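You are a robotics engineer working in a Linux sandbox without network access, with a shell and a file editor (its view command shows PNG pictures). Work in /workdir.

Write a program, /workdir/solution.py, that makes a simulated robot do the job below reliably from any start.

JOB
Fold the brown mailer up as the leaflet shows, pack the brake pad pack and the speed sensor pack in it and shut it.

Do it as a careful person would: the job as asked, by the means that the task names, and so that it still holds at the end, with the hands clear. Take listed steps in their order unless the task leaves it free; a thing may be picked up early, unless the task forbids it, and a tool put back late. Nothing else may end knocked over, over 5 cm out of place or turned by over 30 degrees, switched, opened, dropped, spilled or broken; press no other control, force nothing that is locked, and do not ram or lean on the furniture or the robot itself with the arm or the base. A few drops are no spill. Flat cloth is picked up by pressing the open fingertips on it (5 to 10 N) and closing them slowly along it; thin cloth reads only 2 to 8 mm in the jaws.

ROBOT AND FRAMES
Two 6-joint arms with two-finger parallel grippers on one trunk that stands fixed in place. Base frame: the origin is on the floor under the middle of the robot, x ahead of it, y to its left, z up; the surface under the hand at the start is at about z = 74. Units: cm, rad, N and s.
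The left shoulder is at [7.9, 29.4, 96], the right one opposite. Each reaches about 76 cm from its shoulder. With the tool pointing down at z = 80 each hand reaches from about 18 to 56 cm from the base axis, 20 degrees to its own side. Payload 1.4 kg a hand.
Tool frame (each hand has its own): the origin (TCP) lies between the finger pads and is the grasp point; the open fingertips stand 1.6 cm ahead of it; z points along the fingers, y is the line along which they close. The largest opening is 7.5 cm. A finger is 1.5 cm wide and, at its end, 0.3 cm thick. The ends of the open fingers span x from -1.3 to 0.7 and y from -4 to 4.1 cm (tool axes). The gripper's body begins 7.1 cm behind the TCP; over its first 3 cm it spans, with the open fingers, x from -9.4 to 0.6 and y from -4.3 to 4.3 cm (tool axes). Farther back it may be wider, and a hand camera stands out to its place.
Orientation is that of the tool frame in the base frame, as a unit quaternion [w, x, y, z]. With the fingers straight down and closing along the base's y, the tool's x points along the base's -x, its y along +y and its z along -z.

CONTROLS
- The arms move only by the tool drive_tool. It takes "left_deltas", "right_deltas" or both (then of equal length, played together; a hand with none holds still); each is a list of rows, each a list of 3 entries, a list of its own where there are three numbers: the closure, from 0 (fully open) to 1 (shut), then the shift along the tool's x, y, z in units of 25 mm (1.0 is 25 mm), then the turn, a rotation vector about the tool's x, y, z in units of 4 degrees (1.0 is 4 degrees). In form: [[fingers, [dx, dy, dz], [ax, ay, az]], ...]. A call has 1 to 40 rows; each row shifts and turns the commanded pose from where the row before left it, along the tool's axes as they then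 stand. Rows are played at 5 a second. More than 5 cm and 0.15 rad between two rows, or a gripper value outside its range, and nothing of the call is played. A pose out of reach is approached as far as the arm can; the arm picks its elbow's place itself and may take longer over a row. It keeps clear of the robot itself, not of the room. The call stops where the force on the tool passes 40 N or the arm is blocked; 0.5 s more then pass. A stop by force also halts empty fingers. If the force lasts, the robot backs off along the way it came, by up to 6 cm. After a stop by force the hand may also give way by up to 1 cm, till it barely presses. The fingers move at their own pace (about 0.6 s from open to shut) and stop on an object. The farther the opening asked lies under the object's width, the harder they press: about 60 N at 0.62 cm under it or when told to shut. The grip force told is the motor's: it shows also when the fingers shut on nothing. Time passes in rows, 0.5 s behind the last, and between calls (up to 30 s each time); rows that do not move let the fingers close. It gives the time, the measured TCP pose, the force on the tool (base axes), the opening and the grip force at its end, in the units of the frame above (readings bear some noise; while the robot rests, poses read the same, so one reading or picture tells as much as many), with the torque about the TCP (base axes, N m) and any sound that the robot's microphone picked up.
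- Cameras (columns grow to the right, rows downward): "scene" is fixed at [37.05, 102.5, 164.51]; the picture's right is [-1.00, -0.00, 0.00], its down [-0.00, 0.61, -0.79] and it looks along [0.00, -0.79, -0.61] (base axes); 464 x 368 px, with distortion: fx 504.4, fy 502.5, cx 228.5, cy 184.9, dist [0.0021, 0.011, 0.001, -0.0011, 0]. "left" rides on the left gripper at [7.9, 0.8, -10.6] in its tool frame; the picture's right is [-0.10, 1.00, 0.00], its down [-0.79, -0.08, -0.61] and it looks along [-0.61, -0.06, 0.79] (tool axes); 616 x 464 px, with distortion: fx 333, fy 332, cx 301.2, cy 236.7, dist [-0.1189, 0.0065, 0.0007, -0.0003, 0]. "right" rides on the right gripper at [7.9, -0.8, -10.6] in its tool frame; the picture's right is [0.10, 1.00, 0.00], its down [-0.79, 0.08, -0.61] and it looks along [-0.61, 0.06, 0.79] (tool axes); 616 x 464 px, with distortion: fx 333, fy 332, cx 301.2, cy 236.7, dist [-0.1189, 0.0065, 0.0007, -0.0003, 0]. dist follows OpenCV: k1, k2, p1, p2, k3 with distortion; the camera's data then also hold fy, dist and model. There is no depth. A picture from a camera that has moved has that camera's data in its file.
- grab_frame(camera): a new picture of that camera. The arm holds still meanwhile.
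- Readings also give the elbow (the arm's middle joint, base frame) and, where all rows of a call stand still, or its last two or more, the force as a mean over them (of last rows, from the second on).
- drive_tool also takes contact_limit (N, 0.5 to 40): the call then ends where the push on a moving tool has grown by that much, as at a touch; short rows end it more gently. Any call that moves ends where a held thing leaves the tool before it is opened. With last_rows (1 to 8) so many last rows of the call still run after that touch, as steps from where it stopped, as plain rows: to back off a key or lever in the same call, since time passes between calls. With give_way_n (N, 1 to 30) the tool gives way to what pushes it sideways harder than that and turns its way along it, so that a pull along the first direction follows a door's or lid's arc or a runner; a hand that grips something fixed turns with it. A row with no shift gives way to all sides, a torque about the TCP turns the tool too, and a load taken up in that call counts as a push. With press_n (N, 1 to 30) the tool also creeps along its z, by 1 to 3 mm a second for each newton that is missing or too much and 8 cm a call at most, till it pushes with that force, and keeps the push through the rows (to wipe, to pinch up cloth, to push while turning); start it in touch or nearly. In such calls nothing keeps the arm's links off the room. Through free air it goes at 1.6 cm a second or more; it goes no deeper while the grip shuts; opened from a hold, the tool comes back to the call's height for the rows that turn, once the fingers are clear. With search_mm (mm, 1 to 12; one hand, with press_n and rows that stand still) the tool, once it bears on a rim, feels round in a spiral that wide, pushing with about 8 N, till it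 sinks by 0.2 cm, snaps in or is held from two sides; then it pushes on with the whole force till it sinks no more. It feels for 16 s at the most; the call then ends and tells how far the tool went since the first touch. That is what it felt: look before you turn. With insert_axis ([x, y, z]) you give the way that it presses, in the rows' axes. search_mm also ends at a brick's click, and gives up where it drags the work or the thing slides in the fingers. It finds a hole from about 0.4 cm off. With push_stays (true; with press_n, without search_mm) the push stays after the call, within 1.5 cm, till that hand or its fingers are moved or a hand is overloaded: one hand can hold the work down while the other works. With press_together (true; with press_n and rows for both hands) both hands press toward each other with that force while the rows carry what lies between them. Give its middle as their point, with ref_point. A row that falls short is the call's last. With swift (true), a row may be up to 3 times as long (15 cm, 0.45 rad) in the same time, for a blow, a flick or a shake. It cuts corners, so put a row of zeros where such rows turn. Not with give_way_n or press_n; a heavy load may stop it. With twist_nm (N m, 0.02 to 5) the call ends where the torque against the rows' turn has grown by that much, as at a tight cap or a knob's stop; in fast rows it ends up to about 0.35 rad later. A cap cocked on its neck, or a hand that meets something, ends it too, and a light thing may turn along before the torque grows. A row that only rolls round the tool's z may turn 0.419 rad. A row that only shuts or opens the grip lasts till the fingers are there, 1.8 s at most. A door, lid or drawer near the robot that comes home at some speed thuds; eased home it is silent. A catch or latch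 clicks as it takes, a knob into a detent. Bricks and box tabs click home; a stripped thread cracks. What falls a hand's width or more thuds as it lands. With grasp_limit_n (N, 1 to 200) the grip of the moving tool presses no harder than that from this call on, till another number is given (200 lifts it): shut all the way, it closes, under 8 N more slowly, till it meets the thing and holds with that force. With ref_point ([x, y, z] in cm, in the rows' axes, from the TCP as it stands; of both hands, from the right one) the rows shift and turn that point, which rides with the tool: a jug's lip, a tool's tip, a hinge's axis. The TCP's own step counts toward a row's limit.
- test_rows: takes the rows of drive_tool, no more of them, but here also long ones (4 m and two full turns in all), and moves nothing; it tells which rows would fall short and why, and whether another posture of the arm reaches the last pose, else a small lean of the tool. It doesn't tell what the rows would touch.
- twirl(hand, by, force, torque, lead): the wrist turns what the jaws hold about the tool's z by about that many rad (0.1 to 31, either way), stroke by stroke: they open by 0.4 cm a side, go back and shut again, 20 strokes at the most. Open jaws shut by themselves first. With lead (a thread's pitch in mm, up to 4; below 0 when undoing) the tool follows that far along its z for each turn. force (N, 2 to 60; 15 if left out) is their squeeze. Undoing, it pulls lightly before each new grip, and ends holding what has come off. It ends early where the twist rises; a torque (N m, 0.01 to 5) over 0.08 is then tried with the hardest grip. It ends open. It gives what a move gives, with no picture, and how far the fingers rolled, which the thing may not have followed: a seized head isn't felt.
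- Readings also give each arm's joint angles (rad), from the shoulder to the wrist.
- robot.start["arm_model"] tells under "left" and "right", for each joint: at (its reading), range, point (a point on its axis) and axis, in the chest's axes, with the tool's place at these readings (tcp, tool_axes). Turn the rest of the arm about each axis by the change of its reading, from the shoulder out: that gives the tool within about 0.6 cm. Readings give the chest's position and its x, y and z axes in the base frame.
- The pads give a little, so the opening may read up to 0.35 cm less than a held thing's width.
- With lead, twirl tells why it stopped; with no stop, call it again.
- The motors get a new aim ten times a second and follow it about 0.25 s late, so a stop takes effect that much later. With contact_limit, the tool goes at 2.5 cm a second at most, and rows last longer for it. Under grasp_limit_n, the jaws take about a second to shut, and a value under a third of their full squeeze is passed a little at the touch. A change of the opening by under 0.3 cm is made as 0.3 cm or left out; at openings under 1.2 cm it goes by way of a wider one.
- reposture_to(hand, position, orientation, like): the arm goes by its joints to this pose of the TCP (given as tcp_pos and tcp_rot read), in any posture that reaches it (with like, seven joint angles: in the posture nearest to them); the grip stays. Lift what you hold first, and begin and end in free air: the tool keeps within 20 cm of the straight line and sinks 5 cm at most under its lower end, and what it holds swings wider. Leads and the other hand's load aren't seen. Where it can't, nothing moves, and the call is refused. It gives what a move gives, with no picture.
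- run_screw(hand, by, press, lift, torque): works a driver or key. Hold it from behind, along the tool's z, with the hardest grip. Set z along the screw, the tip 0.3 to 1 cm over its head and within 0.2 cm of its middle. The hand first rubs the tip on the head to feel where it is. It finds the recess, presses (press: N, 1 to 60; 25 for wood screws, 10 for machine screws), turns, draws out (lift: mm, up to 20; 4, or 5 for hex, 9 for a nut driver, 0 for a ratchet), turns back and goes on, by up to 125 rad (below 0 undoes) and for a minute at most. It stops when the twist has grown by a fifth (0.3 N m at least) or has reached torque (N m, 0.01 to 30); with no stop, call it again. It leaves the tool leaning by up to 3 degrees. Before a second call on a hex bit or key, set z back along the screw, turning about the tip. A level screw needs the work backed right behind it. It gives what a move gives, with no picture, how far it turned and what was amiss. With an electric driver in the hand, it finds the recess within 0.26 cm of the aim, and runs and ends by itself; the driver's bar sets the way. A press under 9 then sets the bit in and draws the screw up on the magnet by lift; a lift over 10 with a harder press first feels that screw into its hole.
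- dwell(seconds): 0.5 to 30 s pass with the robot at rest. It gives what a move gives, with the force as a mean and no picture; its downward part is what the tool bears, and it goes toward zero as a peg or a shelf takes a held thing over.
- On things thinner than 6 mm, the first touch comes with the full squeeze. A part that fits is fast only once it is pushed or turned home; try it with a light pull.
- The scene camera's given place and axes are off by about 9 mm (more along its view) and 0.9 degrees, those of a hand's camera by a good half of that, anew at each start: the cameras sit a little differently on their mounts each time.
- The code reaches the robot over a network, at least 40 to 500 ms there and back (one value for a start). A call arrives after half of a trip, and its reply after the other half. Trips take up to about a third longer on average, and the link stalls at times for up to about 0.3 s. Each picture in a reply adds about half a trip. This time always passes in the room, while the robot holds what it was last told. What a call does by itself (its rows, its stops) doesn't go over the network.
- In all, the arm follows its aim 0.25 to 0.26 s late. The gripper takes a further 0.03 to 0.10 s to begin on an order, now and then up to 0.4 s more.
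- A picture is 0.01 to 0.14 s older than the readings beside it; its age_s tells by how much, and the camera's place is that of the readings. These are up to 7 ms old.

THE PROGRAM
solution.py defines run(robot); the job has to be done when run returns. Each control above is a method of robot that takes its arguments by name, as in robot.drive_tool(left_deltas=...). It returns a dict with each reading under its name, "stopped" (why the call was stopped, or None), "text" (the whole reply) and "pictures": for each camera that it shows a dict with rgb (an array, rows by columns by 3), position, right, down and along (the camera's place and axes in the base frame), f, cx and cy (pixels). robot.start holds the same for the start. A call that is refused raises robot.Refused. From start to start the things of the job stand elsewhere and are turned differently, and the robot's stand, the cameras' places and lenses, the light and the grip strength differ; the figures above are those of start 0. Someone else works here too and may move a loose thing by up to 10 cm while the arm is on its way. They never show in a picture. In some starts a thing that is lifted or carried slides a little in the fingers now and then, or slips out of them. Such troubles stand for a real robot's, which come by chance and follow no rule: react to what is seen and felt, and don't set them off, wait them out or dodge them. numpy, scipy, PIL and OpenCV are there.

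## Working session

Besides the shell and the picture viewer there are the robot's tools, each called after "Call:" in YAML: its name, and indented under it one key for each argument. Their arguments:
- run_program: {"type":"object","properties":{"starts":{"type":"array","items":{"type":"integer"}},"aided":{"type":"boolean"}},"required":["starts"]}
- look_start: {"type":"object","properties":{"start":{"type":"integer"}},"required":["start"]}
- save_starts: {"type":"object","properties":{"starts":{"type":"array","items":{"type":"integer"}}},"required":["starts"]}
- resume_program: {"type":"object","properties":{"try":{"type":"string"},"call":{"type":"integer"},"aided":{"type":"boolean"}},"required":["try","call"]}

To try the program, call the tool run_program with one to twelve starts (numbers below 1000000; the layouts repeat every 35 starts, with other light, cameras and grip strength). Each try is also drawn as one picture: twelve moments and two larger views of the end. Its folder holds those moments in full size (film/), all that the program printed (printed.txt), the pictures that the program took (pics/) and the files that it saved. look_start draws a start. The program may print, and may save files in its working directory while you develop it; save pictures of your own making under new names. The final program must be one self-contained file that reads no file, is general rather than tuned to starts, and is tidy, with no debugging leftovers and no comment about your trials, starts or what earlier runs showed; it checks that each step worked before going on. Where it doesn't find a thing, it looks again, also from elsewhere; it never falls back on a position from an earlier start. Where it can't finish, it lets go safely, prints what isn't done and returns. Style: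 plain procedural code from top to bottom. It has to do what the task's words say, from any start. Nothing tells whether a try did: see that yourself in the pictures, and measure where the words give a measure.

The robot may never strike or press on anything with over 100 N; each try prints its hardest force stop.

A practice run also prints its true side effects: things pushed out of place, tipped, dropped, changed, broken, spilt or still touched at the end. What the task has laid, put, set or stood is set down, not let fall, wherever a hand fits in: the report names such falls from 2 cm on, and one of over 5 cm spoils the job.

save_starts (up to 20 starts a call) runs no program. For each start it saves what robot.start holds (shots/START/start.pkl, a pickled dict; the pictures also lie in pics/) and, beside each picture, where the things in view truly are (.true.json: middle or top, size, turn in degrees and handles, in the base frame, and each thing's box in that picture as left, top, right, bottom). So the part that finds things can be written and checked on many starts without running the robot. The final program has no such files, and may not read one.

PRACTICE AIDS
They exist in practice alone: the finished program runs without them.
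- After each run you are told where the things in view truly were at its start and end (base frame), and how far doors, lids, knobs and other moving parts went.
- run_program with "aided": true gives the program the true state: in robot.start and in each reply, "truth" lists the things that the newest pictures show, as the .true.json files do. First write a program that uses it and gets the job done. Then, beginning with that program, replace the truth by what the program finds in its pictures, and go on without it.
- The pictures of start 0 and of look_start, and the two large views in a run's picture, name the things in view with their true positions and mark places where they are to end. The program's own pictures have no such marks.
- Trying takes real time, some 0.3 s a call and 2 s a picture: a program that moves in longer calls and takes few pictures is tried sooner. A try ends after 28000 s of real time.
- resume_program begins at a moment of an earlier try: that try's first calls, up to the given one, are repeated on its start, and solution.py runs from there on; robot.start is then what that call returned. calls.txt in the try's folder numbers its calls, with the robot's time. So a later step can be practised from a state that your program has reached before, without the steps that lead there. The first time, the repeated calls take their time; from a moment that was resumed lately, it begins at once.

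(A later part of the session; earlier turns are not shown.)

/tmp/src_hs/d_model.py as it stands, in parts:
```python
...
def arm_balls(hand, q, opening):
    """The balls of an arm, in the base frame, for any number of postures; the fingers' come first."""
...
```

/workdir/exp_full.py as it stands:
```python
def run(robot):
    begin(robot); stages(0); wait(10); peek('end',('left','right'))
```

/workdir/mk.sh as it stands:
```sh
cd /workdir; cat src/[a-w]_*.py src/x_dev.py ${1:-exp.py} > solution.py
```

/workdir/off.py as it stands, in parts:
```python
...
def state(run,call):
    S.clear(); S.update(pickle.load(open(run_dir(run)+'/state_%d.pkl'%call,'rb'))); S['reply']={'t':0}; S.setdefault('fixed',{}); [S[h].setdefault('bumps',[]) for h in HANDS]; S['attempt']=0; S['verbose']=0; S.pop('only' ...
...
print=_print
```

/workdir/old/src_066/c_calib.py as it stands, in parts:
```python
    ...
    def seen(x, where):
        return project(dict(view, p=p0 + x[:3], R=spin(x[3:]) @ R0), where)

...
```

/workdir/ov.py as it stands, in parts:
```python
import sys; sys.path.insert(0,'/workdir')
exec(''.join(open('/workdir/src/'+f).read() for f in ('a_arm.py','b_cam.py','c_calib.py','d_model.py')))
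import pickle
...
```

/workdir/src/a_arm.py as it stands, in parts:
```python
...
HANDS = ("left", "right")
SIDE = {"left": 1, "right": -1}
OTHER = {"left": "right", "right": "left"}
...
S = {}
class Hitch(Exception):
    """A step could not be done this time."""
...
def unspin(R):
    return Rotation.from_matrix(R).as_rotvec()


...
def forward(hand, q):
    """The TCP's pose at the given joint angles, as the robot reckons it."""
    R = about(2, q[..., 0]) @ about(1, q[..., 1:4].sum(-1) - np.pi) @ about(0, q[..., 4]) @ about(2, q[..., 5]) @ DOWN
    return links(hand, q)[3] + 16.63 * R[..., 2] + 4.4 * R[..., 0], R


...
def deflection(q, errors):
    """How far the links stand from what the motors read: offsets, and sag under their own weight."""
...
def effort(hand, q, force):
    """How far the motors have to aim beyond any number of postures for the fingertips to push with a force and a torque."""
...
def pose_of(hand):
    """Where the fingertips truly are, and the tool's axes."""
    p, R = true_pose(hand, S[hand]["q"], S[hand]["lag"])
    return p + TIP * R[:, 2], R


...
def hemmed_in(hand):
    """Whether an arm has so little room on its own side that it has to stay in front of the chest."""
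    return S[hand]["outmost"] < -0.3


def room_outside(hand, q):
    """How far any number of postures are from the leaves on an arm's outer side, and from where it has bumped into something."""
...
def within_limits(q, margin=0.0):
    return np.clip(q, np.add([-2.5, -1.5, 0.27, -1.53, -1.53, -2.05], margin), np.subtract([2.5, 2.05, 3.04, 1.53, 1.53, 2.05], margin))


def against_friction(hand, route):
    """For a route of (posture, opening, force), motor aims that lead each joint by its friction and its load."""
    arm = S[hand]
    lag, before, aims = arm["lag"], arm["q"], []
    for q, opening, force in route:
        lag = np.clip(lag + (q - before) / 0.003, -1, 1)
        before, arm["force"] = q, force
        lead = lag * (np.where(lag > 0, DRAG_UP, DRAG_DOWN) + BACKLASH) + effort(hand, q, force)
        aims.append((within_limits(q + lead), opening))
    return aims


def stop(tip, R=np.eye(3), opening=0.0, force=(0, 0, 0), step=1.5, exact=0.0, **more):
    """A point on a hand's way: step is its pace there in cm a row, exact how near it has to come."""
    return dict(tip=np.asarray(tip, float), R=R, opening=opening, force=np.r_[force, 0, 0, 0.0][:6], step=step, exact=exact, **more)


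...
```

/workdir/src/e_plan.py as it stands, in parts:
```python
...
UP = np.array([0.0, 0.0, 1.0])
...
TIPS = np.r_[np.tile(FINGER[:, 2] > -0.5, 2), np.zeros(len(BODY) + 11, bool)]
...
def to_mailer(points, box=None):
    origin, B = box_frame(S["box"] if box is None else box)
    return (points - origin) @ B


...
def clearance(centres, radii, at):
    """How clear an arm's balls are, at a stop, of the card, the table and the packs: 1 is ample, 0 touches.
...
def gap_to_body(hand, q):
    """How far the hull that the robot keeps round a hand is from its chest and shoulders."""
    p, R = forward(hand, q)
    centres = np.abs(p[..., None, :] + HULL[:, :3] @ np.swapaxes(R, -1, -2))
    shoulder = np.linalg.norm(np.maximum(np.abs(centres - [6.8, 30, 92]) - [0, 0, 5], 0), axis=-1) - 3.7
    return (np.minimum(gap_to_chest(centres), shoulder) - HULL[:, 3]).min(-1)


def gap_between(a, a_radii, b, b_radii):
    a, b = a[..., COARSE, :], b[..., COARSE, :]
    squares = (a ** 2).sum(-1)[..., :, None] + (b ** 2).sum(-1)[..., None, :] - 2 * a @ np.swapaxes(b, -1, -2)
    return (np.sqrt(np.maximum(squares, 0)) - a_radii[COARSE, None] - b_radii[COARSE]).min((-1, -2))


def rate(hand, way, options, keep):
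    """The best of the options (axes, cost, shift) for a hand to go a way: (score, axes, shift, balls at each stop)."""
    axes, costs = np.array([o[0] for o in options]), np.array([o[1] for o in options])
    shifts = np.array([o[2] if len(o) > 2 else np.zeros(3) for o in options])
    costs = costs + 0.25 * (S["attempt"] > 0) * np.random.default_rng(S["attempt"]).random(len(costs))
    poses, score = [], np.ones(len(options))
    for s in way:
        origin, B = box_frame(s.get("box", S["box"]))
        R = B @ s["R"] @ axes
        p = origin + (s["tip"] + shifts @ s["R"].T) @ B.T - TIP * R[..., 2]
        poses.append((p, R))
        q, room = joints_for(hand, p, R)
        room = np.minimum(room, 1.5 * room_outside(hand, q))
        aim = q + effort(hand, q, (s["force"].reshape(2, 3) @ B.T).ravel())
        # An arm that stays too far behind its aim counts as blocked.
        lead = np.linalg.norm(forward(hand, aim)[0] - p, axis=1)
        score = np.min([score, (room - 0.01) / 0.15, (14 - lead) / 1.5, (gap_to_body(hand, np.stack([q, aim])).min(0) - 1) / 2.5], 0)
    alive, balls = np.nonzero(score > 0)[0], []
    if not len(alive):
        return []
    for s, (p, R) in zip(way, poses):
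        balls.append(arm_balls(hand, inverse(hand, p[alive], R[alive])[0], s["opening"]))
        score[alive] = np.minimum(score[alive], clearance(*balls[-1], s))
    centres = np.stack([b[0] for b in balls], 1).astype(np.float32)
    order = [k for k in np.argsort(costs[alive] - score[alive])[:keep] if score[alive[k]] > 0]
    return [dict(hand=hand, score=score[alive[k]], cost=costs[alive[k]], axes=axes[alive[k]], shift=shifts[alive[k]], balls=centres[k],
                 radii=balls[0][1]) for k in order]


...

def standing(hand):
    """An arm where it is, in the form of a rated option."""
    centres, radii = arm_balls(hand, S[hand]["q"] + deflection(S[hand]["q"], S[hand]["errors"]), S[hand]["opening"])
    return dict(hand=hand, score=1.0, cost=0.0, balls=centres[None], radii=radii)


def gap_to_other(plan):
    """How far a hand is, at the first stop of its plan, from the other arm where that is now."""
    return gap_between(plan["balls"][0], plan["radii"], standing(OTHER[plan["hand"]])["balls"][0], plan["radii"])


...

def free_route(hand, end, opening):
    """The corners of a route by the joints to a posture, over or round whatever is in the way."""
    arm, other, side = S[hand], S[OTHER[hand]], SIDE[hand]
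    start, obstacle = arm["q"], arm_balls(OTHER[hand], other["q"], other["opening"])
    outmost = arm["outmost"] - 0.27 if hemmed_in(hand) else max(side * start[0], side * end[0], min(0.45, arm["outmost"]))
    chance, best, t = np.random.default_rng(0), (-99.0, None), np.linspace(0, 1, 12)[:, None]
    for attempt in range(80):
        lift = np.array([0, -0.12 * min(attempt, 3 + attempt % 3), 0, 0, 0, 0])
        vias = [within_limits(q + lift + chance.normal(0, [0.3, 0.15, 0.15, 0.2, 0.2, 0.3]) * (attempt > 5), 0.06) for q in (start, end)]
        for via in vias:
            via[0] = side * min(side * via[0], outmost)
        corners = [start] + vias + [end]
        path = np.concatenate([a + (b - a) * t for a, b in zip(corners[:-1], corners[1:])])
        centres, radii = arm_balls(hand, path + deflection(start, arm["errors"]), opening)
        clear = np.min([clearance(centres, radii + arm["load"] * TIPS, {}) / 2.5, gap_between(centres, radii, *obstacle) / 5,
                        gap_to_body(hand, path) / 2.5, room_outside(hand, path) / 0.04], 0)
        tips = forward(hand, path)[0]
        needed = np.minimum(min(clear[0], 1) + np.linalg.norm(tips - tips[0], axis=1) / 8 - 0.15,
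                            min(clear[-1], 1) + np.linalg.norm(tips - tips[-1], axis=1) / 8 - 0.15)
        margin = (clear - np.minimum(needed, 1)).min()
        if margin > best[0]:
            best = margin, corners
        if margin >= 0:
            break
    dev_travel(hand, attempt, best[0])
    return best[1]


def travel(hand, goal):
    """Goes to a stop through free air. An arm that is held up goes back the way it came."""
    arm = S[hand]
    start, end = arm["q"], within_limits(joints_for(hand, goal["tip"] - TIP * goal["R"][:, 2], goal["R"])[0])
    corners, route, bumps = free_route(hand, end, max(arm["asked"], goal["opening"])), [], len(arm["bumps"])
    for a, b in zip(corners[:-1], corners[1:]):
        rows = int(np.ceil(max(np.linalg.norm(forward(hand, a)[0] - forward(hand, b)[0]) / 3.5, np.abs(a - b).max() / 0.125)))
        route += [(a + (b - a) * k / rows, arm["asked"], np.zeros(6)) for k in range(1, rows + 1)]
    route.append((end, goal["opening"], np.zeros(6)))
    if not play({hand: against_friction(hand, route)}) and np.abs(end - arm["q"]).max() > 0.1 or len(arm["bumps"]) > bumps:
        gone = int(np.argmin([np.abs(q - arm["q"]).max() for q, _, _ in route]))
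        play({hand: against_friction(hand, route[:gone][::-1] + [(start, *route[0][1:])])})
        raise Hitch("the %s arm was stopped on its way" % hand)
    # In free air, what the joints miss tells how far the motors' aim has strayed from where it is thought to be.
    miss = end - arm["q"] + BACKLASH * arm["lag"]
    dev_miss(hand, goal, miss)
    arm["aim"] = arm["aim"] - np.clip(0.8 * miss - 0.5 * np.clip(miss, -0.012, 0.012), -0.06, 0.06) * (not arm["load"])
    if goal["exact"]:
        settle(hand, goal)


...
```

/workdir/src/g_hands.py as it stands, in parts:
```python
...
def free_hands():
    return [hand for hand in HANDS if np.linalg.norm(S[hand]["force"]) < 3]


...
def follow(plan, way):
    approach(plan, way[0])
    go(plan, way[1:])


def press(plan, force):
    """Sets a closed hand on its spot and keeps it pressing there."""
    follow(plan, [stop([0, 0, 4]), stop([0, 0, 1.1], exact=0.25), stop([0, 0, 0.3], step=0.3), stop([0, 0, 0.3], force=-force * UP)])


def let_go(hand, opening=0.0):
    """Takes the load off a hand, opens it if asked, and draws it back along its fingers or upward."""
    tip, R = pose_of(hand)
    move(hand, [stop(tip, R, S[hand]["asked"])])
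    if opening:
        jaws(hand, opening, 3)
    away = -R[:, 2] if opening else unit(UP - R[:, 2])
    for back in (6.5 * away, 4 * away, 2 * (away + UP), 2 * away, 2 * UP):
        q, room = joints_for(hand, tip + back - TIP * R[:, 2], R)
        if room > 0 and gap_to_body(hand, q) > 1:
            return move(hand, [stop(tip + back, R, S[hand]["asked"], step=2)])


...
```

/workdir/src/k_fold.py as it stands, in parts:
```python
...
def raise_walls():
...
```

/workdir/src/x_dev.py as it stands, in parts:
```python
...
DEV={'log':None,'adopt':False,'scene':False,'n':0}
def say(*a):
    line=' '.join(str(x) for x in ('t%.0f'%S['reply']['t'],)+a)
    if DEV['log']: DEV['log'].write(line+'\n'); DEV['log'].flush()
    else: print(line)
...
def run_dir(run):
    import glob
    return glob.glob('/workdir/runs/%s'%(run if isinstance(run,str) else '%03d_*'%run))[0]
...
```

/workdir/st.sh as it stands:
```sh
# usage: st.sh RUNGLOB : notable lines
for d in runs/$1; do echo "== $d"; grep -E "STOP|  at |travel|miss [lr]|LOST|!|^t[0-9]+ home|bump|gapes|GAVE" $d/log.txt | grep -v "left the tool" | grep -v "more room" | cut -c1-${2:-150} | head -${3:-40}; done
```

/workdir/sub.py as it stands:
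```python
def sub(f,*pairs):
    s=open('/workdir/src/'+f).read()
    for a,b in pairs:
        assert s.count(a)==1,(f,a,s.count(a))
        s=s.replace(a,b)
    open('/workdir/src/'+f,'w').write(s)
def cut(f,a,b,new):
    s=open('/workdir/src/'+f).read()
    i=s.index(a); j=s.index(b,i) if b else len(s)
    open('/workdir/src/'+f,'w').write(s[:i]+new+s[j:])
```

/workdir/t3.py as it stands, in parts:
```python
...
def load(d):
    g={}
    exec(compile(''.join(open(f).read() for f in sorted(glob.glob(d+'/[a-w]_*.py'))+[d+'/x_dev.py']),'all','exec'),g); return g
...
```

```bash
cd /workdir && cat > t5.py <<'EOF'
exec(open('off.py').read())
import sys
np.set_printoptions(precision=2,suppress=True,linewidth=200)
ok=[];bad=[]
for d in sorted(glob.glob('runs/1[3-5]*_start*')):
    try: f=open(d+'/trace.pkl','rb')
    except: continue
    while True:
        try: r=pickle.load(f)
        except EOFError: break
        for h in HANDS:
            a=r[h]
            if not np.any(a['want']): continue
            e=effort(h,a['q'],a['want']); p0,R0=forward(h,a['q']); p1,R1=forward(h,a['q']+e)
            row=(np.linalg.norm(p1-p0),np.linalg.norm(unspin(R0.T@R1)),np.abs(e).max(),d[5:],r['n'],h,e,a['q'],a['want'][:3])
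            if r['stopped'] and 'blocked' in r['stopped'] and h in r['stopped'][:30]: bad.append(row+(r['stopped'][30:90],))
            elif not r['stopped']: ok.append(row)
print(len(ok),len(bad))
for b in bad: print('%.1f %.2f %.2f'%b[:3],*b[3:])
ok.sort(key=lambda r:-r[0]); seen=set()
print('ok')
n=0
for b in ok:
    k=(b[3],b[5],round(b[0],0))
    if k in seen: continue
    seen.add(k); n+=1
    if n<15: print('%.1f %.2f %.2f'%b[:3],*b[3:])
EOF
python3 t5.py
```

```text
11973 18
14.2 0.39 0.18 136_start22 154 left [ 0.    0.14  0.08  0.15  0.18 -0.05] [-0.48  1.15  1.09  0.38 -0.54  0.27] [  0.   0. -20.]  the arm was blocked (hand on something outside); the comman
14.2 0.39 0.18 136_start22 155 left [ 0.    0.14  0.08  0.15  0.18 -0.05] [-0.48  1.15  1.08  0.39 -0.52  0.28] [  0.   0. -20.] the arm was blocked (hand on something outside); the command
14.2 0.39 0.18 136_start22 156 left [ 0.    0.14  0.08  0.15  0.18 -0.05] [-0.48  1.15  1.09  0.39 -0.53  0.28] [  0.   0. -20.] the arm was blocked (hand on something outside); the command
17.3 0.56 0.37 138_start33 278 right [ 0.    0.12  0.07  0.37  0.06 -0.06] [ 0.86  0.72  2.22 -0.71 -0.09  0.95] [  0.   0. -20.]  the arm was blocked; the commanded pose is now the measured
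17.7 0.57 0.37 138_start33 279 right [ 0.    0.12  0.07  0.37  0.06 -0.06] [ 0.86  0.73  2.21 -0.73 -0.08  0.95] [  0.   0. -20.]  the arm was blocked; the commanded pose is now the measured
17.6 0.57 0.37 138_start33 280 right [ 0.    0.12  0.07  0.37  0.06 -0.06] [ 0.85  0.72  2.23 -0.73 -0.06  0.95] [  0.   0. -20.] : the arm was blocked; the commanded pose is now the measure
16.8 0.56 0.38 138_start33 321 right [ 0.    0.11  0.07  0.38  0.05 -0.06] [ 0.81  0.67  2.38 -0.83 -0.04  1.01] [  0.   0. -20.] : the arm was blocked; the commanded pose is now the measure
16.8 0.56 0.38 138_start33 322 right [ 0.    0.11  0.07  0.38  0.05 -0.06] [ 0.81  0.67  2.38 -0.83 -0.04  0.99] [  0.   0. -20.]  the arm was blocked; the commanded pose is now the measured
16.8 0.56 0.38 138_start33 323 right [ 0.    0.11  0.07  0.38  0.05 -0.06] [ 0.81  0.67  2.38 -0.83 -0.03  0.99] [  0.   0. -20.]  the arm was blocked; the commanded pose is now the measured
17.9 0.57 0.37 138_start33 405 right [ 0.    0.12  0.07  0.37  0.05 -0.06] [ 0.82  0.73  2.2  -0.69 -0.03  1.02] [  0.   0. -20.] : the arm was blocked; the commanded pose is now the measure
17.9 0.57 0.38 138_start33 406 right [ 0.    0.12  0.07  0.38  0.05 -0.06] [ 0.81  0.73  2.2  -0.7  -0.02  1.  ] [  0.   0. -20.]  the arm was blocked; the commanded pose is now the measured
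18.0 0.57 0.38 138_start33 407 right [ 0.    0.12  0.07  0.38  0.05 -0.06] [ 0.81  0.73  2.2  -0.71 -0.02  1.01] [  0.   0. -20.] : the arm was blocked; the commanded pose is now the measure
16.6 0.56 0.38 138_start33 450 right [ 0.    0.1   0.06  0.38  0.04 -0.06] [ 0.79  0.65  2.46 -0.88  0.04  1.06] [  0.   0. -20.] : the arm was blocked; the commanded pose is now the measure
16.5 0.56 0.38 138_start33 451 right [ 0.    0.1   0.06  0.38  0.04 -0.06] [ 0.79  0.64  2.46 -0.87  0.03  1.04] [  0.   0. -20.] : the arm was blocked; the commanded pose is now the measure
16.5 0.56 0.38 138_start33 452 right [ 0.    0.1   0.06  0.38  0.04 -0.06] [ 0.79  0.64  2.47 -0.88  0.03  1.04] [  0.   0. -20.]  the arm was blocked; the commanded pose is now the measured
15.7 0.47 0.24 151_start48 86 right [ 0.    0.13  0.08  0.24 -0.17  0.04] [ 0.86  0.88  1.61  0.11  0.31 -1.58] [  0.   0. -20.] : the arm was blocked (hand on something outside); the comma
15.6 0.47 0.24 151_start48 87 right [ 0.    0.13  0.08  0.24 -0.17  0.05] [ 0.86  0.87  1.64  0.1   0.31 -1.56] [  0.   0. -20.]  the arm was blocked (hand on something outside); the comman
15.4 0.46 0.23 151_start48 88 right [ 0.    0.13  0.08  0.23 -0.17  0.04] [ 0.86  0.88  1.61  0.13  0.31 -1.58] [  0.   0. -20.]  the arm was blocked (hand on something outside); the comman
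ok
15.3 0.46 0.23 149_start13 92 right [ 0.    0.13  0.08  0.23 -0.16  0.04] [ 0.92  0.88  1.65  0.12  0.29 -1.64] [  0.   0. -20.]
14.7 0.44 0.21 147_start13 94 right [ 0.    0.13  0.07  0.21 -0.18  0.04] [ 0.87  0.89  1.63  0.15  0.32 -1.57] [  0.   0. -20.]
14.5 0.41 0.18 147_start33 207 right [0.   0.14 0.08 0.18 0.02 0.  ] [ 0.81  0.98  1.32  0.35 -0.12 -0.27] [  0.   0. -22.]
14.5 0.41 0.18 147_start33 203 right [0.   0.14 0.08 0.18 0.02 0.  ] [ 0.81  0.98  1.32  0.35 -0.12 -0.26] [  0.   0. -22.]
13.7 0.47 0.27 151_start61 274 right [ 0.    0.1   0.06  0.27 -0.08 -0.05] [ 0.73  0.58  2.31 -0.28  0.48  1.76] [  0.   0. -20.]
13.4 0.41 0.19 147_start26 135 right [ 0.    0.12  0.07  0.19 -0.17  0.04] [ 0.79  0.84  1.75  0.13  0.27 -1.56] [  0.   0. -20.]
13.0 0.40 0.18 151_start68 133 right [ 0.    0.12  0.07  0.18 -0.17  0.04] [ 0.81  0.83  1.76  0.14  0.3  -1.5 ] [  0.   0. -20.]
12.9 0.39 0.18 147_start33 137 right [ 0.    0.12  0.07  0.17 -0.18  0.04] [ 0.79  0.85  1.7   0.19  0.33 -1.46] [  0.   0. -20.]
12.6 0.34 0.19 136_start22 201 left [ 0.    0.13  0.07  0.11  0.19 -0.05] [-0.43  1.12  1.15  0.44 -0.56  0.14] [  0.   0. -20.]
12.6 0.39 0.20 151_start48 239 right [ 0.    0.11  0.07  0.17 -0.2   0.04] [ 0.78  0.8   1.79  0.12  0.38 -1.36] [  0.   0. -20.]
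12.5 0.39 0.20 151_start48 293 right [ 0.    0.11  0.07  0.17 -0.2   0.04] [ 0.78  0.8   1.79  0.13  0.38 -1.36] [  0.   0. -20.]
11.9 0.30 0.15 149_start13 160 right [ 0.    0.15  0.08  0.07  0.08 -0.02] [ 0.87  1.25  0.72  0.88 -0.16  0.2 ] [  0.   0. -22.]
11.7 0.33 0.19 144_start1030 152 left [ 0.    0.12  0.07  0.11  0.19 -0.05] [-0.49  0.99  1.43  0.3  -0.55  0.26] [  0.   0. -20.]
11.6 0.34 0.13 151_start68 233 right [0.   0.13 0.07 0.13 0.06 0.  ] [ 0.84  0.83  1.58  0.37 -0.32 -0.77] [  0.   0. -22.]
```

```bash
cd /workdir && python3 - <<'EOF'
exec(open('/workdir/sub.py').read())
sub('a_arm.py',('''    for q, opening, force in route:
        lag = np.clip(lag + (q - before) / 0.003, -1, 1)
''','''    for q, opening, force in route:
        lag = np.clip(lag + (q - before) / 0.003, -1, 1)
        # An arm that stays too far behind its aim counts as blocked.
        force = force * 13 / max(13, np.linalg.norm(forward(hand, q + effort(hand, q, force))[0] - forward(hand, q)[0]))
'''))
sub('e_plan.py',('''        # An arm that stays too far behind its aim counts as blocked.
        lead''','''        lead'''),
('''    for attempt in range(80):
        lift = np.array([0, -0.12 * min(attempt, 3 + attempt % 3), 0, 0, 0, 0])
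        vias = [within_limits(q + lift + chance.normal(0, [0.3, 0.15, 0.15, 0.2, 0.2, 0.3]) * (attempt > 5), 0.06) for q in (start, end)]
        for via in vias:
''','''    for attempt in range(400):
        lift, noise = np.array([0, -0.12 * min(attempt, 3 + attempt % 3), 0, 0, 0, 0]), chance.normal(0, [0.3, 0.15, 0.15, 0.2, 0.2, 0.3], (2, 6))
        vias = [start, end] + lift + noise * (attempt > 5) if attempt < 80 else best[1][1:3] + noise * chance.random((2, 1)) ** 2 * 1.5
        vias = list(within_limits(vias, 0.06))
        for via in vias:
'''))
sub('g_hands.py',('''        if room > 0 and gap_to_body(hand, q) > 1:
''','''        if room > 0 and gap_to_body(hand, q) > 1 and gap_to_other(standing(hand, q)) > min(gap_to_other(standing(hand)) - 0.5, 4):
'''),
('''    follow(plan, [stop([0, 0, 4]), stop([0, 0, 1.1], exact=0.25), stop([0, 0, 0.3], step=0.3), stop([0, 0, 0.3], force=-force * UP)])
''','''    follow(plan, [stop([0, 0, 4]), stop([0, 0, 1.1], exact=0.25), stop([0, 0, 0.3], step=0.3), stop([0, 0, 0.3], force=-force * UP)])
    if plan["hand"] in free_hands():
        raise Hitch("the %s hand cannot hold the mailer down" % plan["hand"])
'''))
sub('e_plan.py',('''def standing(hand):
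    """An arm where it is, in the form of a rated option."""
    centres, radii = arm_balls(hand, S[hand]["q"] + deflection(S[hand]["q"], S[hand]["errors"]), S[hand]["opening"])
''','''def standing(hand, q=None):
    """An arm where it is, or at a posture, in the form of a rated option."""
    q = S[hand]["q"] if q is None else q
    centres, radii = arm_balls(hand, q + deflection(q, S[hand]["errors"]), S[hand]["opening"])
'''))
EOF
cat > t6.py <<'EOF'
exec(open('off.py').read())
import time,sys
def dev_travel(hand,n,m): say('travel',hand,n,'%.2f'%m)
_lg=let_go
def let_go(hand,*a):
    p=pose_of(hand)[0]; g=gap_to_other(standing(hand)); _lg(hand,*a); say('let_go',hand,pose_of(hand)[0]-p,'%.1f -> %.1f'%(g,gap_to_other(standing(hand))))
for run,call in (('151_start61',186),('151_start48',80),('151_start68',None),('144_start1030',None)):
    if call is None: call=[int(l.split()[-1]) for l in open(run_dir(run)+'/log.txt') if 'MARK lay_out' in l][0]
    state(run,call); t=time.time(); print(run)
    try: raise_walls()
    except Hitch as e: print(e)
    print(time.time()-t)
EOF
python3 t6.py
```

```text
151_start61
t0 plan left 0.61 [3. 0. 0.] tilt90 az110 | [3.  9.2 0. ] tilt28 az-60
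t0 travel right 0 0.08
t8 travel left 0 1.62
t33 travel left 0 0.03
t48 let_go right [ 0.4 -0.9  3.9] 3.7 -> 3.5
t48 travel right 399 -0.73
t78 let_go left [-2.   2.5  5.7] 27.5 -> 27.7
3.4718611240386963
151_start48
t0 plan left 0.83 [0. 0. 0.] tilt90 az110 | [3.  9.2 0. ] tilt28 az-90
t0 travel right 0 0.47
t8 travel left 0 1.63
t33 travel left 0 0.15
t48 let_go right [-0.2 -1.6  6.3] 4.5 -> 4.0
t48 travel right 145 0.05
t73 let_go left [-2.   2.5  5.7] 29.0 -> 29.2
1.8027045726776123
151_start68
t0 plan left 0.84 [3. 0. 0.] tilt90 az110 | [5.  9.2 0. ] tilt28 az-90
t0 travel right 1 0.13
t8 travel left 0 1.71
t33 travel left 0 0.32
t48 let_go right [-0.2 -1.6  6.3] 5.1 -> 4.2
t48 travel right 276 0.00
t73 let_go left [-1.9  2.6  5.7] 26.9 -> 27.3
2.6368863582611084
144_start1030
t0 plan right 1.00 [0. 0. 0.] tilt90 az60 | [3.  8.4 0. ] tilt40 az-90
t0 travel left 0 0.15
t6 travel right 0 1.74
t31 travel right 0 0.33
t46 let_go left [-0.3  2.2  6.1] 6.5 -> 6.4
t46 travel left 0 0.15
t68 let_go right [-2.9 -2.5  5.2] 51.0 -> 52.3
1.1329681873321533
```

```bash
cd /workdir && cat > t7.py <<'EOF'
exec(open('off.py').read())
import time,sys
np.set_printoptions(precision=2,suppress=True,linewidth=220)
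_fr=free_route
def dev_travel(hand,n,m): DEV['m']=m
def free_route(hand,end,opening):
    c=_fr(hand,end,opening)
    if DEV['m']<0:
        arm,other=S[hand],S[OTHER[hand]]; obstacle=arm_balls(OTHER[hand], other["q"], other["opening"]); t=np.linspace(0,1,12)[:,None]
        print(hand,DEV['m'],'outmost',arm['outmost'],'other q',other['q']); print(np.array(c))
        path = np.concatenate([a + (b - a) * t for a, b in zip(c[:-1], c[1:])])
        centres, radii = arm_balls(hand, path + deflection(c[0], arm["errors"]), opening)
        for n,v in zip(('card','other','body','out'),[clearance(centres, radii, {}) / 2.5, gap_between(centres, radii, *obstacle) / 5, gap_to_body(hand, path) / 2.5, room_outside(hand, path) / 0.04]): print(n,np.minimum(v,9)[::2])
        print(to_mailer(forward(hand,path)[0])[::4].round(0).tolist())
    return c
state('151_start61',186); raise_walls()
print(S['box'])
EOF
python3 t7.py; sed -n 60,140p src/d_model.py
```

```text
t0 plan left 0.61 [3. 0. 0.] tilt90 az110 | [3.  9.2 0. ] tilt28 az-60
right -0.7347889579706703 outmost -0.8 other q [-0.41  0.1   2.09  0.64  0.08  0.27]
[[ 0.77  1.09  1.02  0.83  0.46 -0.84]
 [ 1.07  0.03  2.22  1.47  0.02 -0.82]
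 [ 1.5  -1.3   1.29  0.1  -0.28 -1.73]
 [ 1.07 -0.07  1.6   1.45 -0.   -0.  ]]
card [0.27 1.79 2.99 4.32 5.35 6.11 6.18 8.4  9.   8.75 8.04 7.2  6.73 7.57 8.31 8.92 9.   9.  ]
other [0.39 0.27 0.58 1.42 2.48 3.72 4.35 4.12 3.94 4.89 8.27 9.   9.   9.   8.1  5.5  4.11 3.62]
body [4.92 4.29 2.42 0.58 0.57 1.16 0.34 3.31 7.8  9.   9.   9.   9.   9.   9.   9.   8.09 6.4 ]
out [1.24 2.6  3.97 5.34 6.7  8.07 8.75 9.   9.   9.   9.   9.   9.   9.   9.   9.   9.   9.  ]
[[3.0, 10.0, 6.0], [13.0, 19.0, 11.0], [22.0, 33.0, 16.0], [26.0, 45.0, 19.0], [23.0, 27.0, 36.0], [27.0, 44.0, 72.0], [26.0, 83.0, 78.0], [26.0, 43.0, 72.0], [20.0, 28.0, 45.0]]
[ 38.75  22.39 173.89]

def gaps_to_card(points, folds):
    """For each panel, its name and how far points, in the mailer's frame, are from it."""
    for name, (R, t) in list(folded(folds).items())[1:]:
        local = (points - t) @ R
        beside = np.maximum((local[..., :2] @ PANELS[name]["normals"].T - PANELS[name]["limits"]).max(-1), 0)
        yield name, np.hypot(beside, local[..., 2] - MID) - MID


# ---------------------------------------------------------------- the table, as a map with one cell a centimetre

GRID = np.stack(np.meshgrid(np.arange(-20, 105.0), np.arange(-90, 91.0), TABLE, indexing="ij"), -1)[:, :, 0]


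def cell(points):
    cells = np.clip(np.round(np.asarray(points)[..., :2] - GRID[0, 0, :2]), 0, np.array(GRID.shape[:2]) - 1).astype(int)
    return cells[..., 0], cells[..., 1]


def gap_to_things(points):
    """How far points are from the things that are no part of the job; these are low or lean away."""
    return S["apart"][cell(points)] + 0.45 * (points[..., 2] - TABLE)


def distance_out(mask):
    """How far each cell is outside a region; below 0 within it."""
    mask = mask.astype(np.uint8)
    return np.clip(cv2.distanceTransform(1 - mask, cv2.DIST_L2, 5) - cv2.distanceTransform(mask, cv2.DIST_L2, 5), -99, 99)


def largest(mask):
    _, labels, stats, _ = cv2.connectedComponentsWithStats(mask.astype(np.uint8))
    return labels == 1 + stats[1:, 4].argmax() if mask.any() else mask > 0


def hull_of(mask):
    hull = np.zeros(mask.shape, np.uint8)
    if mask.any():
        cv2.fillConvexPoly(hull, cv2.convexHull(np.argwhere(mask)[:, ::-1].astype(np.int32)), 1)
    return hull > 0


def opened(mask, size):
    return cv2.morphologyEx(mask.astype(np.uint8), cv2.MORPH_OPEN, np.ones((size, size))) > 0


def grown(mask, size):
    return cv2.dilate(mask.astype(np.uint8), np.ones((size, size))) > 0


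# ---------------------------------------------------------------- the arms' bulk, as balls (x, y, z, radius)

def finger_balls():
    balls = []
    for depth, thick, back in ((0.2, 0.35, 0.7), (0.9, 0.5, 1.4), (1.7, 0.65, 2.2), (2.6, 0.9, 3.0), (3.6, 1.25, 4.0),
                               (4.8, 1.7, 5.2), (6.0, 2.3, 7.2), (7.2, 2.9, 9.4)):
        for x in np.linspace(0.65 - thick / 2, thick / 2 - back, min(int((back + 0.65) / 0.9) + 1, 4)):
            balls.append([x, thick / 2, TIP - depth, thick / 2])
    return np.array(balls)


FINGER = finger_balls()
BODY = np.array([[x, y, -8.1, 1.7] for x in (-8, -5.6, -3.2, -0.8) for y in (-3.2, 0, 3.2)]
                + [[-4.4, 0, -11, 3.1], [-4.4, 0, -14, 3.1], [8.8, 0, -11.8, 2.3], [5.5, 0, -13, 1.2], [2, 0, -13, 1.2]])
# The balls that make up each finger, the hand, its camera, the wrist, the forearm and the upper arm.
LIMBS = [np.arange(len(FINGER)), len(FINGER) + np.arange(len(FINGER))] + [
    2 * len(FINGER) + np.array(limb) for limb in (range(14), (14, 15, 16), (17, 18, 22), range(22, 28), (19, 20, 21))]


def arm_balls(hand, q, opening):
    """The balls of an arm, in the base frame, for any number of postures; the fingers' come first."""
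    p, R = forward(hand, q)
    fingers = FINGER + [0, opening / 2, 0, 0]
    own = np.r_[fingers, fingers * [1, -1, 1, 1], BODY]
    centres = p[..., None, :] + own[:, :3] @ np.swapaxes(R, -1, -2)
    shoulder, elbow, knuckle, wrist = links(hand, q)
    hinge = about(2, q[..., 0])[..., 1]
    crook = elbow + 0.24 * np.cross(knuckle - elbow, hinge)
    chain = [wrist, wrist + 0.7 * np.cross(wrist - knuckle, hinge), elbow, (elbow + shoulder) / 2, 0.75 * elbow + 0.25 * shoulder]
    chain += [knuckle + (crook - knuckle) * t for t in (0, 0.2, 0.4, 0.6, 0.8, 1)]
    return np.concatenate([centres, np.stack(chain, -2)], -2), np.r_[own[:, 3], [3.7] * len(chain)]
```

```bash
cd /workdir && python3 - <<'EOF'
exec(open('/workdir/sub.py').read())
cut('e_plan.py','def free_route(','def travel(','''def free_route(hand, end, opening):
    """The corners of a route by the joints to a posture, over or round whatever is in the way."""
    arm, other, side = S[hand], S[OTHER[hand]], SIDE[hand]
    ends, obstacle = np.array([arm["q"], end]), arm_balls(OTHER[hand], other["q"], other["opening"])
    outmost = arm["outmost"] - 0.27 if hemmed_in(hand) else max(*side * ends[:, 0], min(0.45, arm["outmost"]))
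    chance, least, t = np.random.default_rng(0), np.inf, np.linspace(0, 1, 12)[:, None]
    for attempt in range(400):
        noise = chance.normal(0, [0.3, 0.15, 0.15, 0.2, 0.2, 0.3], (2, 6))
        if attempt < 80:
            vias, widest = ends + [0, -0.12 * min(attempt, 3 + attempt % 3), 0, 0, 0, 0] + noise * (attempt > 5), outmost
        else:
            vias, widest = best[1:3] + noise * chance.random((2, 1)) ** 2, np.maximum(outmost, side * ends[:, 0])
        vias[:, 0] = side * np.minimum(side * vias[:, 0], widest)
        corners = np.r_[ends[:1], within_limits(vias, 0.06), ends[1:]]
        path = np.concatenate([a + (b - a) * t for a, b in zip(corners[:-1], corners[1:])])
        centres, radii = arm_balls(hand, path + deflection(arm["q"], arm["errors"]), opening)
        clear = np.min([clearance(centres, radii + arm["load"] * TIPS, {}) / 2.5, gap_between(centres, radii, *obstacle) / 5,
                        gap_to_body(hand, path) / 2.5, room_outside(hand, path) / 0.04], 0)
        tips = forward(hand, path)[0]
        needed = np.minimum(min(clear[0], 1) + np.linalg.norm(tips - tips[0], axis=1) / 8 - 0.15,
                            min(clear[-1], 1) + np.linalg.norm(tips - tips[-1], axis=1) / 8 - 0.15)
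        lack = np.linalg.norm(np.maximum(np.minimum(needed, 1) - clear, 0))
        cost = lack + 0.1 * np.linalg.norm(np.diff(corners, axis=0), axis=1).sum()
        if not lack or cost < least:
            best, least = corners, cost
            dev_lack = lack
        if not lack:
            break
    dev_travel(hand, attempt, -dev_lack)
    return best


''')
EOF
cat final.py; python3 t7.py; python3 t6.py
```

```text
import glob,re,subprocess
s=''.join(open(f).read() for f in sorted(glob.glob('/workdir/src/[a-w]_*.py')))
s=s.replace(" or S.get('verbose',0)>1","")
s=re.sub(r'(?m)^ *dev_\w+\(.*\)\n','',s)
s=re.sub(r'\n{4,}','\n\n\n',s)
assert 'dev_' not in s and 'verbose' not in s
compile(s,'solution.py','exec')
open('/workdir/solution.py','w').write(s)
open('/workdir/old/final_last.py','w').write(s)
print(len(s.split('\n')),'lines')
t0 plan left 0.61 [3. 0. 0.] tilt90 az110 | [3.  9.2 0. ] tilt28 az-60
[ 38.75  22.39 173.89]
151_start61
t0 plan left 0.61 [3. 0. 0.] tilt90 az110 | [3.  9.2 0. ] tilt28 az-60
t0 travel right 0 -0.00
t8 travel left 0 -0.00
t33 travel left 0 -0.00
t48 let_go right [ 0.4 -0.9  3.9] 3.7 -> 3.5
t48 travel right 349 -0.00
t74 let_go left [-2.   2.5  5.7] 27.5 -> 27.7
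2.741302490234375
151_start48
t0 plan left 0.83 [0. 0. 0.] tilt90 az110 | [3.  9.2 0. ] tilt28 az-90
t0 travel right 0 -0.00
t8 travel left 0 -0.00
t33 travel left 0 -0.00
t48 let_go right [-0.2 -1.6  6.3] 4.5 -> 4.0
t48 travel right 89 -0.00
t71 let_go left [-2.   2.5  5.7] 29.0 -> 29.2
1.295454502105713
151_start68
t0 plan left 0.84 [3. 0. 0.] tilt90 az110 | [5.  9.2 0. ] tilt28 az-90
t0 travel right 1 -0.00
t8 travel left 0 -0.00
t33 travel left 0 -0.00
t48 let_go right [-0.2 -1.6  6.3] 5.1 -> 4.2
t48 travel right 84 -0.00
t72 let_go left [-1.9  2.6  5.7] 26.9 -> 27.3
1.2590107917785645
144_start1030
t0 plan right 1.00 [0. 0. 0.] tilt90 az60 | [3.  8.4 0. ] tilt40 az-90
t0 travel left 0 -0.00
t6 travel right 0 -0.00
t31 travel right 0 -0.00
t46 let_go left [-0.3  2.2  6.1] 6.5 -> 6.4
t46 travel left 0 -0.00
t68 let_go right [-2.9 -2.5  5.2] 51.0 -> 52.3
0.9705748558044434
```

```bash
cd /workdir && python3 - <<'EOF'
exec(open('/workdir/sub.py').read())
sub('e_plan.py',('            dev_lack = lack\n','            dev_lack(lack)\n'),('dev_travel(hand, attempt, -dev_lack)','dev_travel(hand, attempt)'))
sub('x_dev.py',('''def dev_travel(hand,n,m):
    if m<0: say('travel',hand,n,'%.2f'%m)''','''def dev_lack(l): DEV['lack']=l
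def dev_travel(hand,n):
    if DEV['lack']>0: say('travel',hand,n,'%.2f'%-DEV['lack'])'''))
EOF
sh mk.sh exp_full.py; python3 -c "
import ast;ast.parse(open('solution.py').read())"
```

```text
(no output)
```

Call:
run_program:
  starts: [83,96,103]
  aided: true

```text
start 83: the simulator could not run this start; take another

start 96: the program ran to its end; ended at 1592 s after 827 calls; force stops 0; side effects: none; picture: runs/152_start96/film.png
truly, at the start (base frame, cm): brown mailer middle [29.2, 34.9, 74.1], turned 25.0 degrees; brake pad pack middle [0.6, 47.2, 74.8], turned 32.0 degrees; brown mailer inside top [29.0, 35.3, 74.3], turned 25.0 degrees; speed sensor pack middle [57.5, 17.6, 74.8], turned 101.0 degrees; brown mailer front wall middle [32.8, 27.2, 74.1], turned to 0.0 degrees (shut 90.0, open 0.0); brown mailer back wall middle [25.5, 42.6, 74.1], turned to -0.0 degrees (shut 90.0, open 0.0); brown mailer left outer wall middle [18.1, 29.6, 74.1], turned to -0.0 degrees (shut 90.0, open 0.0); brown mailer left front ear middle [22.4, 22.4, 74.1], turned to -0.0 degrees (shut 90.0, open 0.0); brown mailer left back ear middle [15.2, 37.6, 74.1], turned to 0.0 degrees (shut 90.0, open 0.0); brown mailer right outer wall middle [40.2, 40.2, 74.1], turned to -0.0 degrees (shut 90.0, open 0.0); brown mailer left wall top middle [15.2, 28.2, 74.1], turned to 0.0 degrees (shut 90.0, open 0.0); brown mailer right front ear middle [43.1, 32.2, 74.1], turned to -0.0 degrees (shut 90.0, open 0.0); brown mailer right back ear middle [35.9, 47.4, 74.1], turned to 0.0 degrees (shut 90.0, open 0.0); brown mailer right wall top middle [43.1, 41.5, 74.1], turned to 0.0 degrees (shut 90.0, open 0.0); brown mailer lid middle [21.9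, 50.2, 74.1], turned to -0.0 degrees (shut 90.0, open 0.0); brown mailer left inner wall middle [12.3, 26.9, 74.1], turned to 0.0 degrees (shut 90.0, open 0.0)
truly, at the end (base frame, cm): brown mailer left wall top middle [48.5, 31.7, 80.0], turned to 80.4 degrees (shut 90.0, open 0.0); brown mailer lid middle [42.6, 24.9, 79.9], turned to 89.7 degrees (shut 90.0, open 0.0); brown mailer tuck flap middle [38.5, 28.5, 77.3], turned to 89.9 degrees (shut 90.0, open 0.0); brown mailer front wall middle [38.3, 28.7, 77.0], turned to 89.4 degrees (shut 90.0, open 0.0); brown mailer left inner wall middle [48.3, 31.5, 77.2], turned to 98.8 degrees (shut 90.0, open 0.0); brown mailer left outer wall middle [48.7, 32.0, 77.1], turned to 89.6 degrees (shut 90.0, open 0.0); brown mailer right wall top middle [36.6, 18.2, 80.0], turned to 81.5 degrees (shut 90.0, open 0.0); brown mailer back wall middle [46.7, 21.3, 77.1], turned to 91.0 degrees (shut 90.0, open 0.0); brown mailer right inner wall middle [36.8, 18.5, 77.2], turned to 97.7 degrees (shut 90.0, open 0.0); brown mailer right outer wall middle [36.4, 18.0, 77.1], turned to 89.6 degrees (shut 90.0, open 0.0); leaflet middle [57.8, 57.8, 87.3], turned -52.0 degrees
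truly, parts that move: brown mailer front wall turns from 90 (shut) to 0 (open) degrees: 0 at the start, -11 to 147.3 on the way, 89.4 at the end; brown mailer back wall turns from 90 (shut) to 0 (open) degrees: -0 at the start, -0 to 134.6 on the way, 91 at the end; brown mailer left outer wall turns from 90 (shut) to 0 (open) degrees: -0 at the start, -0.8 to 90.5 on the way, 89.6 at the end; brown mailer left front ear turns from 90 (shut) to 0 (open) degrees: -0 at the start, -25.2 to 169.9 on the way, 89.5 at the end; brown mailer left back ear turns from 90 (shut) to 0 (open) degrees: 0 at the start, -0.3 to 159.1 on the way, 89.5 at the end; brown mailer right outer wall turns from 90 (shut) to 0 (open) degrees: -0 at the start, -6.1 to 91.1 on the way, 89.6 at the end; brown mailer left wall top turns from 90 (shut) to 0 (open) degrees: 0 at the start, 0 to 99.5 on the way, 80.4 at the end; brown mailer right front ear turns from 90 (shut) to 0 (open) degrees: -0 at the start, -25.2 to 172 on the way, 89.5 at the end
fold the back ear: the hands need more room for this
fold the front ear: the hands need more room for this
fold the back ear: the hands need more room for this
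raise a side wall: the hands need more room for this
lock a side wall: the hands need more room for this
crease the tuck: the hands need more room for this
fold a wing: the hands need more room for this

start 103: the program ran to its end; ended at 1685 s after 868 calls; force stops 0; side effects: none; picture: runs/152_start103/film.png
truly, at the start (base frame, cm): brown mailer middle [26.2, 26.5, 74.1], turned -27.0 degrees; brake pad pack middle [23.5, 59.7, 74.8], turned 145.0 degrees; brown mailer inside top [26.3, 26.9, 74.3], turned -27.0 degrees; speed sensor pack middle [51.4, 31.3, 74.8], turned 0.0 degrees; brown mailer lid middle [33.8, 41.7, 74.1], turned to -0.0 degrees (shut 90.0, open 0.0); brown mailer back wall middle [30.0, 34.2, 74.1], turned to -0.0 degrees (shut 90.0, open 0.0); brown mailer left lid wing middle [24.7, 46.4, 74.1], turned to 0.0 degrees (shut 90.0, open 0.0); brown mailer left back ear middle [19.7, 39.2, 74.1], turned to 0.0 degrees (shut 90.0, open 0.0); brown mailer tuck flap middle [37.5, 48.8, 74.1], turned to -0.0 degrees (shut 90.0, open 0.0); brown mailer right front ear middle [32.6, 13.8, 74.1], turned to -0.0 degrees (shut 90.0, open 0.0); brown mailer right lid wing middle [43.1, 37.1, 74.1], turned to 0.0 degrees (shut 90.0, open 0.0); brown mailer right back ear middle [40.2, 28.9, 74.1], turned to 0.0 degrees (shut 90.0, open 0.0); brown mailer left outer wall middle [15.2, 32.1, 74.1], turned to -0.0 degrees (shut 90.0, open 0.0); brown mailer front wall middle [22.3, 18.9, 74.1], turned to 0.0 degrees (shut 90.0, open 0.0); brown mailer right outer wall middle [37.1, 21.0, 74.1], turned to -0.0 degrees (shut 90.0, open 0.0); brown mailer right wall top middle [40.0, 19.5, 74.1], turned to 0.0 degrees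 (shut 90.0, open 0.0)
truly, at the end (base frame, cm): brown mailer left wall top middle [40.3, 35.0, 80.0], turned to 80.6 degrees (shut 90.0, open 0.0); brown mailer left lid wing middle [39.9, 34.2, 77.6], turned to 90.3 degrees (shut 90.0, open 0.0); brown mailer left inner wall middle [40.1, 34.7, 77.2], turned to 98.5 degrees (shut 90.0, open 0.0); brown mailer left outer wall middle [40.4, 35.3, 77.1], turned to 89.6 degrees (shut 90.0, open 0.0); brown mailer lid middle [35.6, 27.3, 79.8], turned to 90.9 degrees (shut 90.0, open 0.0); brown mailer front wall middle [30.7, 30.3, 77.0], turned to 89.4 degrees (shut 90.0, open 0.0); brown mailer back wall middle [40.3, 24.4, 77.1], turned to 91.0 degrees (shut 90.0, open 0.0); brown mailer right wall top middle [30.8, 19.6, 80.0], turned to 82.8 degrees (shut 90.0, open 0.0); brown mailer right inner wall middle [31.0, 19.9, 77.2], turned to 96.5 degrees (shut 90.0, open 0.0); brown mailer right outer wall middle [30.6, 19.3, 77.1], turned to 89.6 degrees (shut 90.0, open 0.0); leaflet middle [52.5, 62.6, 87.3], turned -52.0 degrees
truly, parts that move: brown mailer lid turns from 90 (shut) to 0 (open) degrees: -0 at the start, -2.3 to 91.5 on the way, 90.9 at the end; brown mailer back wall turns from 90 (shut) to 0 (open) degrees: -0 at the start, -0 to 135.4 on the way, 91 at the end; brown mailer left lid wing turns from 90 (shut) to 0 (open) degrees: 0 at the start, 0 to 160.9 on the way, 90.3 at the end; brown mailer left back ear turns from 90 (shut) to 0 (open) degrees: 0 at the start, -0.1 to 160.7 on the way, 89.5 at the end; brown mailer tuck flap turns from 90 (shut) to 0 (open) degrees: -0 at the start, -0 to 146.7 on the way, 88.7 at the end; brown mailer right front ear turns from 90 (shut) to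 0 (open) degrees: -0 at the start, -27.8 to 172 on the way, 89.5 at the end; brown mailer right lid wing turns from 90 (shut) to 0 (open) degrees: 0 at the start, 0 to 161.9 on the way, 91.4 at the end; brown mailer right back ear turns from 90 (shut) to 0 (open) degrees: 0 at the start, -0.1 to 172 on the way, 89.5 at the end
set the speed sensor pack aside: the fingers did not close on the pack
fold the back ear: the hands need more room for this
fold the front ear: the hands need more room for this
fold the back ear: the hands need more room for this
raise a side wall: the hands need more room for this
lock a side wall: the hands need more room for this
lock a side wall: the hands need more room for this
crease the tuck: the hands need more room for this
fold a wing: the hands need more room for this
```

```bash
cd /workdir; sh st.sh "152_*" 170 40; ls runs | tail -4; ls runs/152_start83 2>/dev/null
```

```text
== runs/152_start103
t48 ! set the speed sensor pack aside: the fingers did not close on the pack
t469 home [  46.   22. -160.] 0.6328620030754699
t566 home [  48.   18. -112.] 0.6587580188673656
t672 home [ 39.5   8.  -86. ] 0.7449962071010044
t809 home [  44.5   22.  -112. ] 0.8986621443542702
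t917 home [  42.5   24.  -104. ] 0.5670775150803273
t1090 home [ 40.5  21.  -96. ] 0.8943908043470429
t1312 home [ 40.5  18.  -84. ] 1.0
t1426 miss l 1.30 [-20.  -4.  31. -55.  20.   3.] [ 37.  21. 104.  77. -60.  63.]
t1487 home [  37.   26. -121.] 0.6174185393189547
t1587 gapes []
t1674 gapes [-3.2 -3.3]
== runs/152_start96
t20  pack brake LOST ([0.6, 47.2, 74.8], 32.0)
t441 home [  44.5   20.  -156. ] 0.3480461665562221
t541 home [  46.   20. -108.] 0.5908627219617673
t649 home [ 37.5  14.  -82. ] 0.726945059640067
t785 home [  42.5   22.  -108. ] 0.6264625967960595
t1008 home [ 42.5  22.  -96. ] 1.0
t1225 home [ 42.5  16.  -88. ] 0.7202789461181426
t1392 home [  44.   24. -132.] 0.7937799799912457
t1493 gapes []
t1581 gapes [0.1]
151_start61
151_start68
152_start103
152_start96
```

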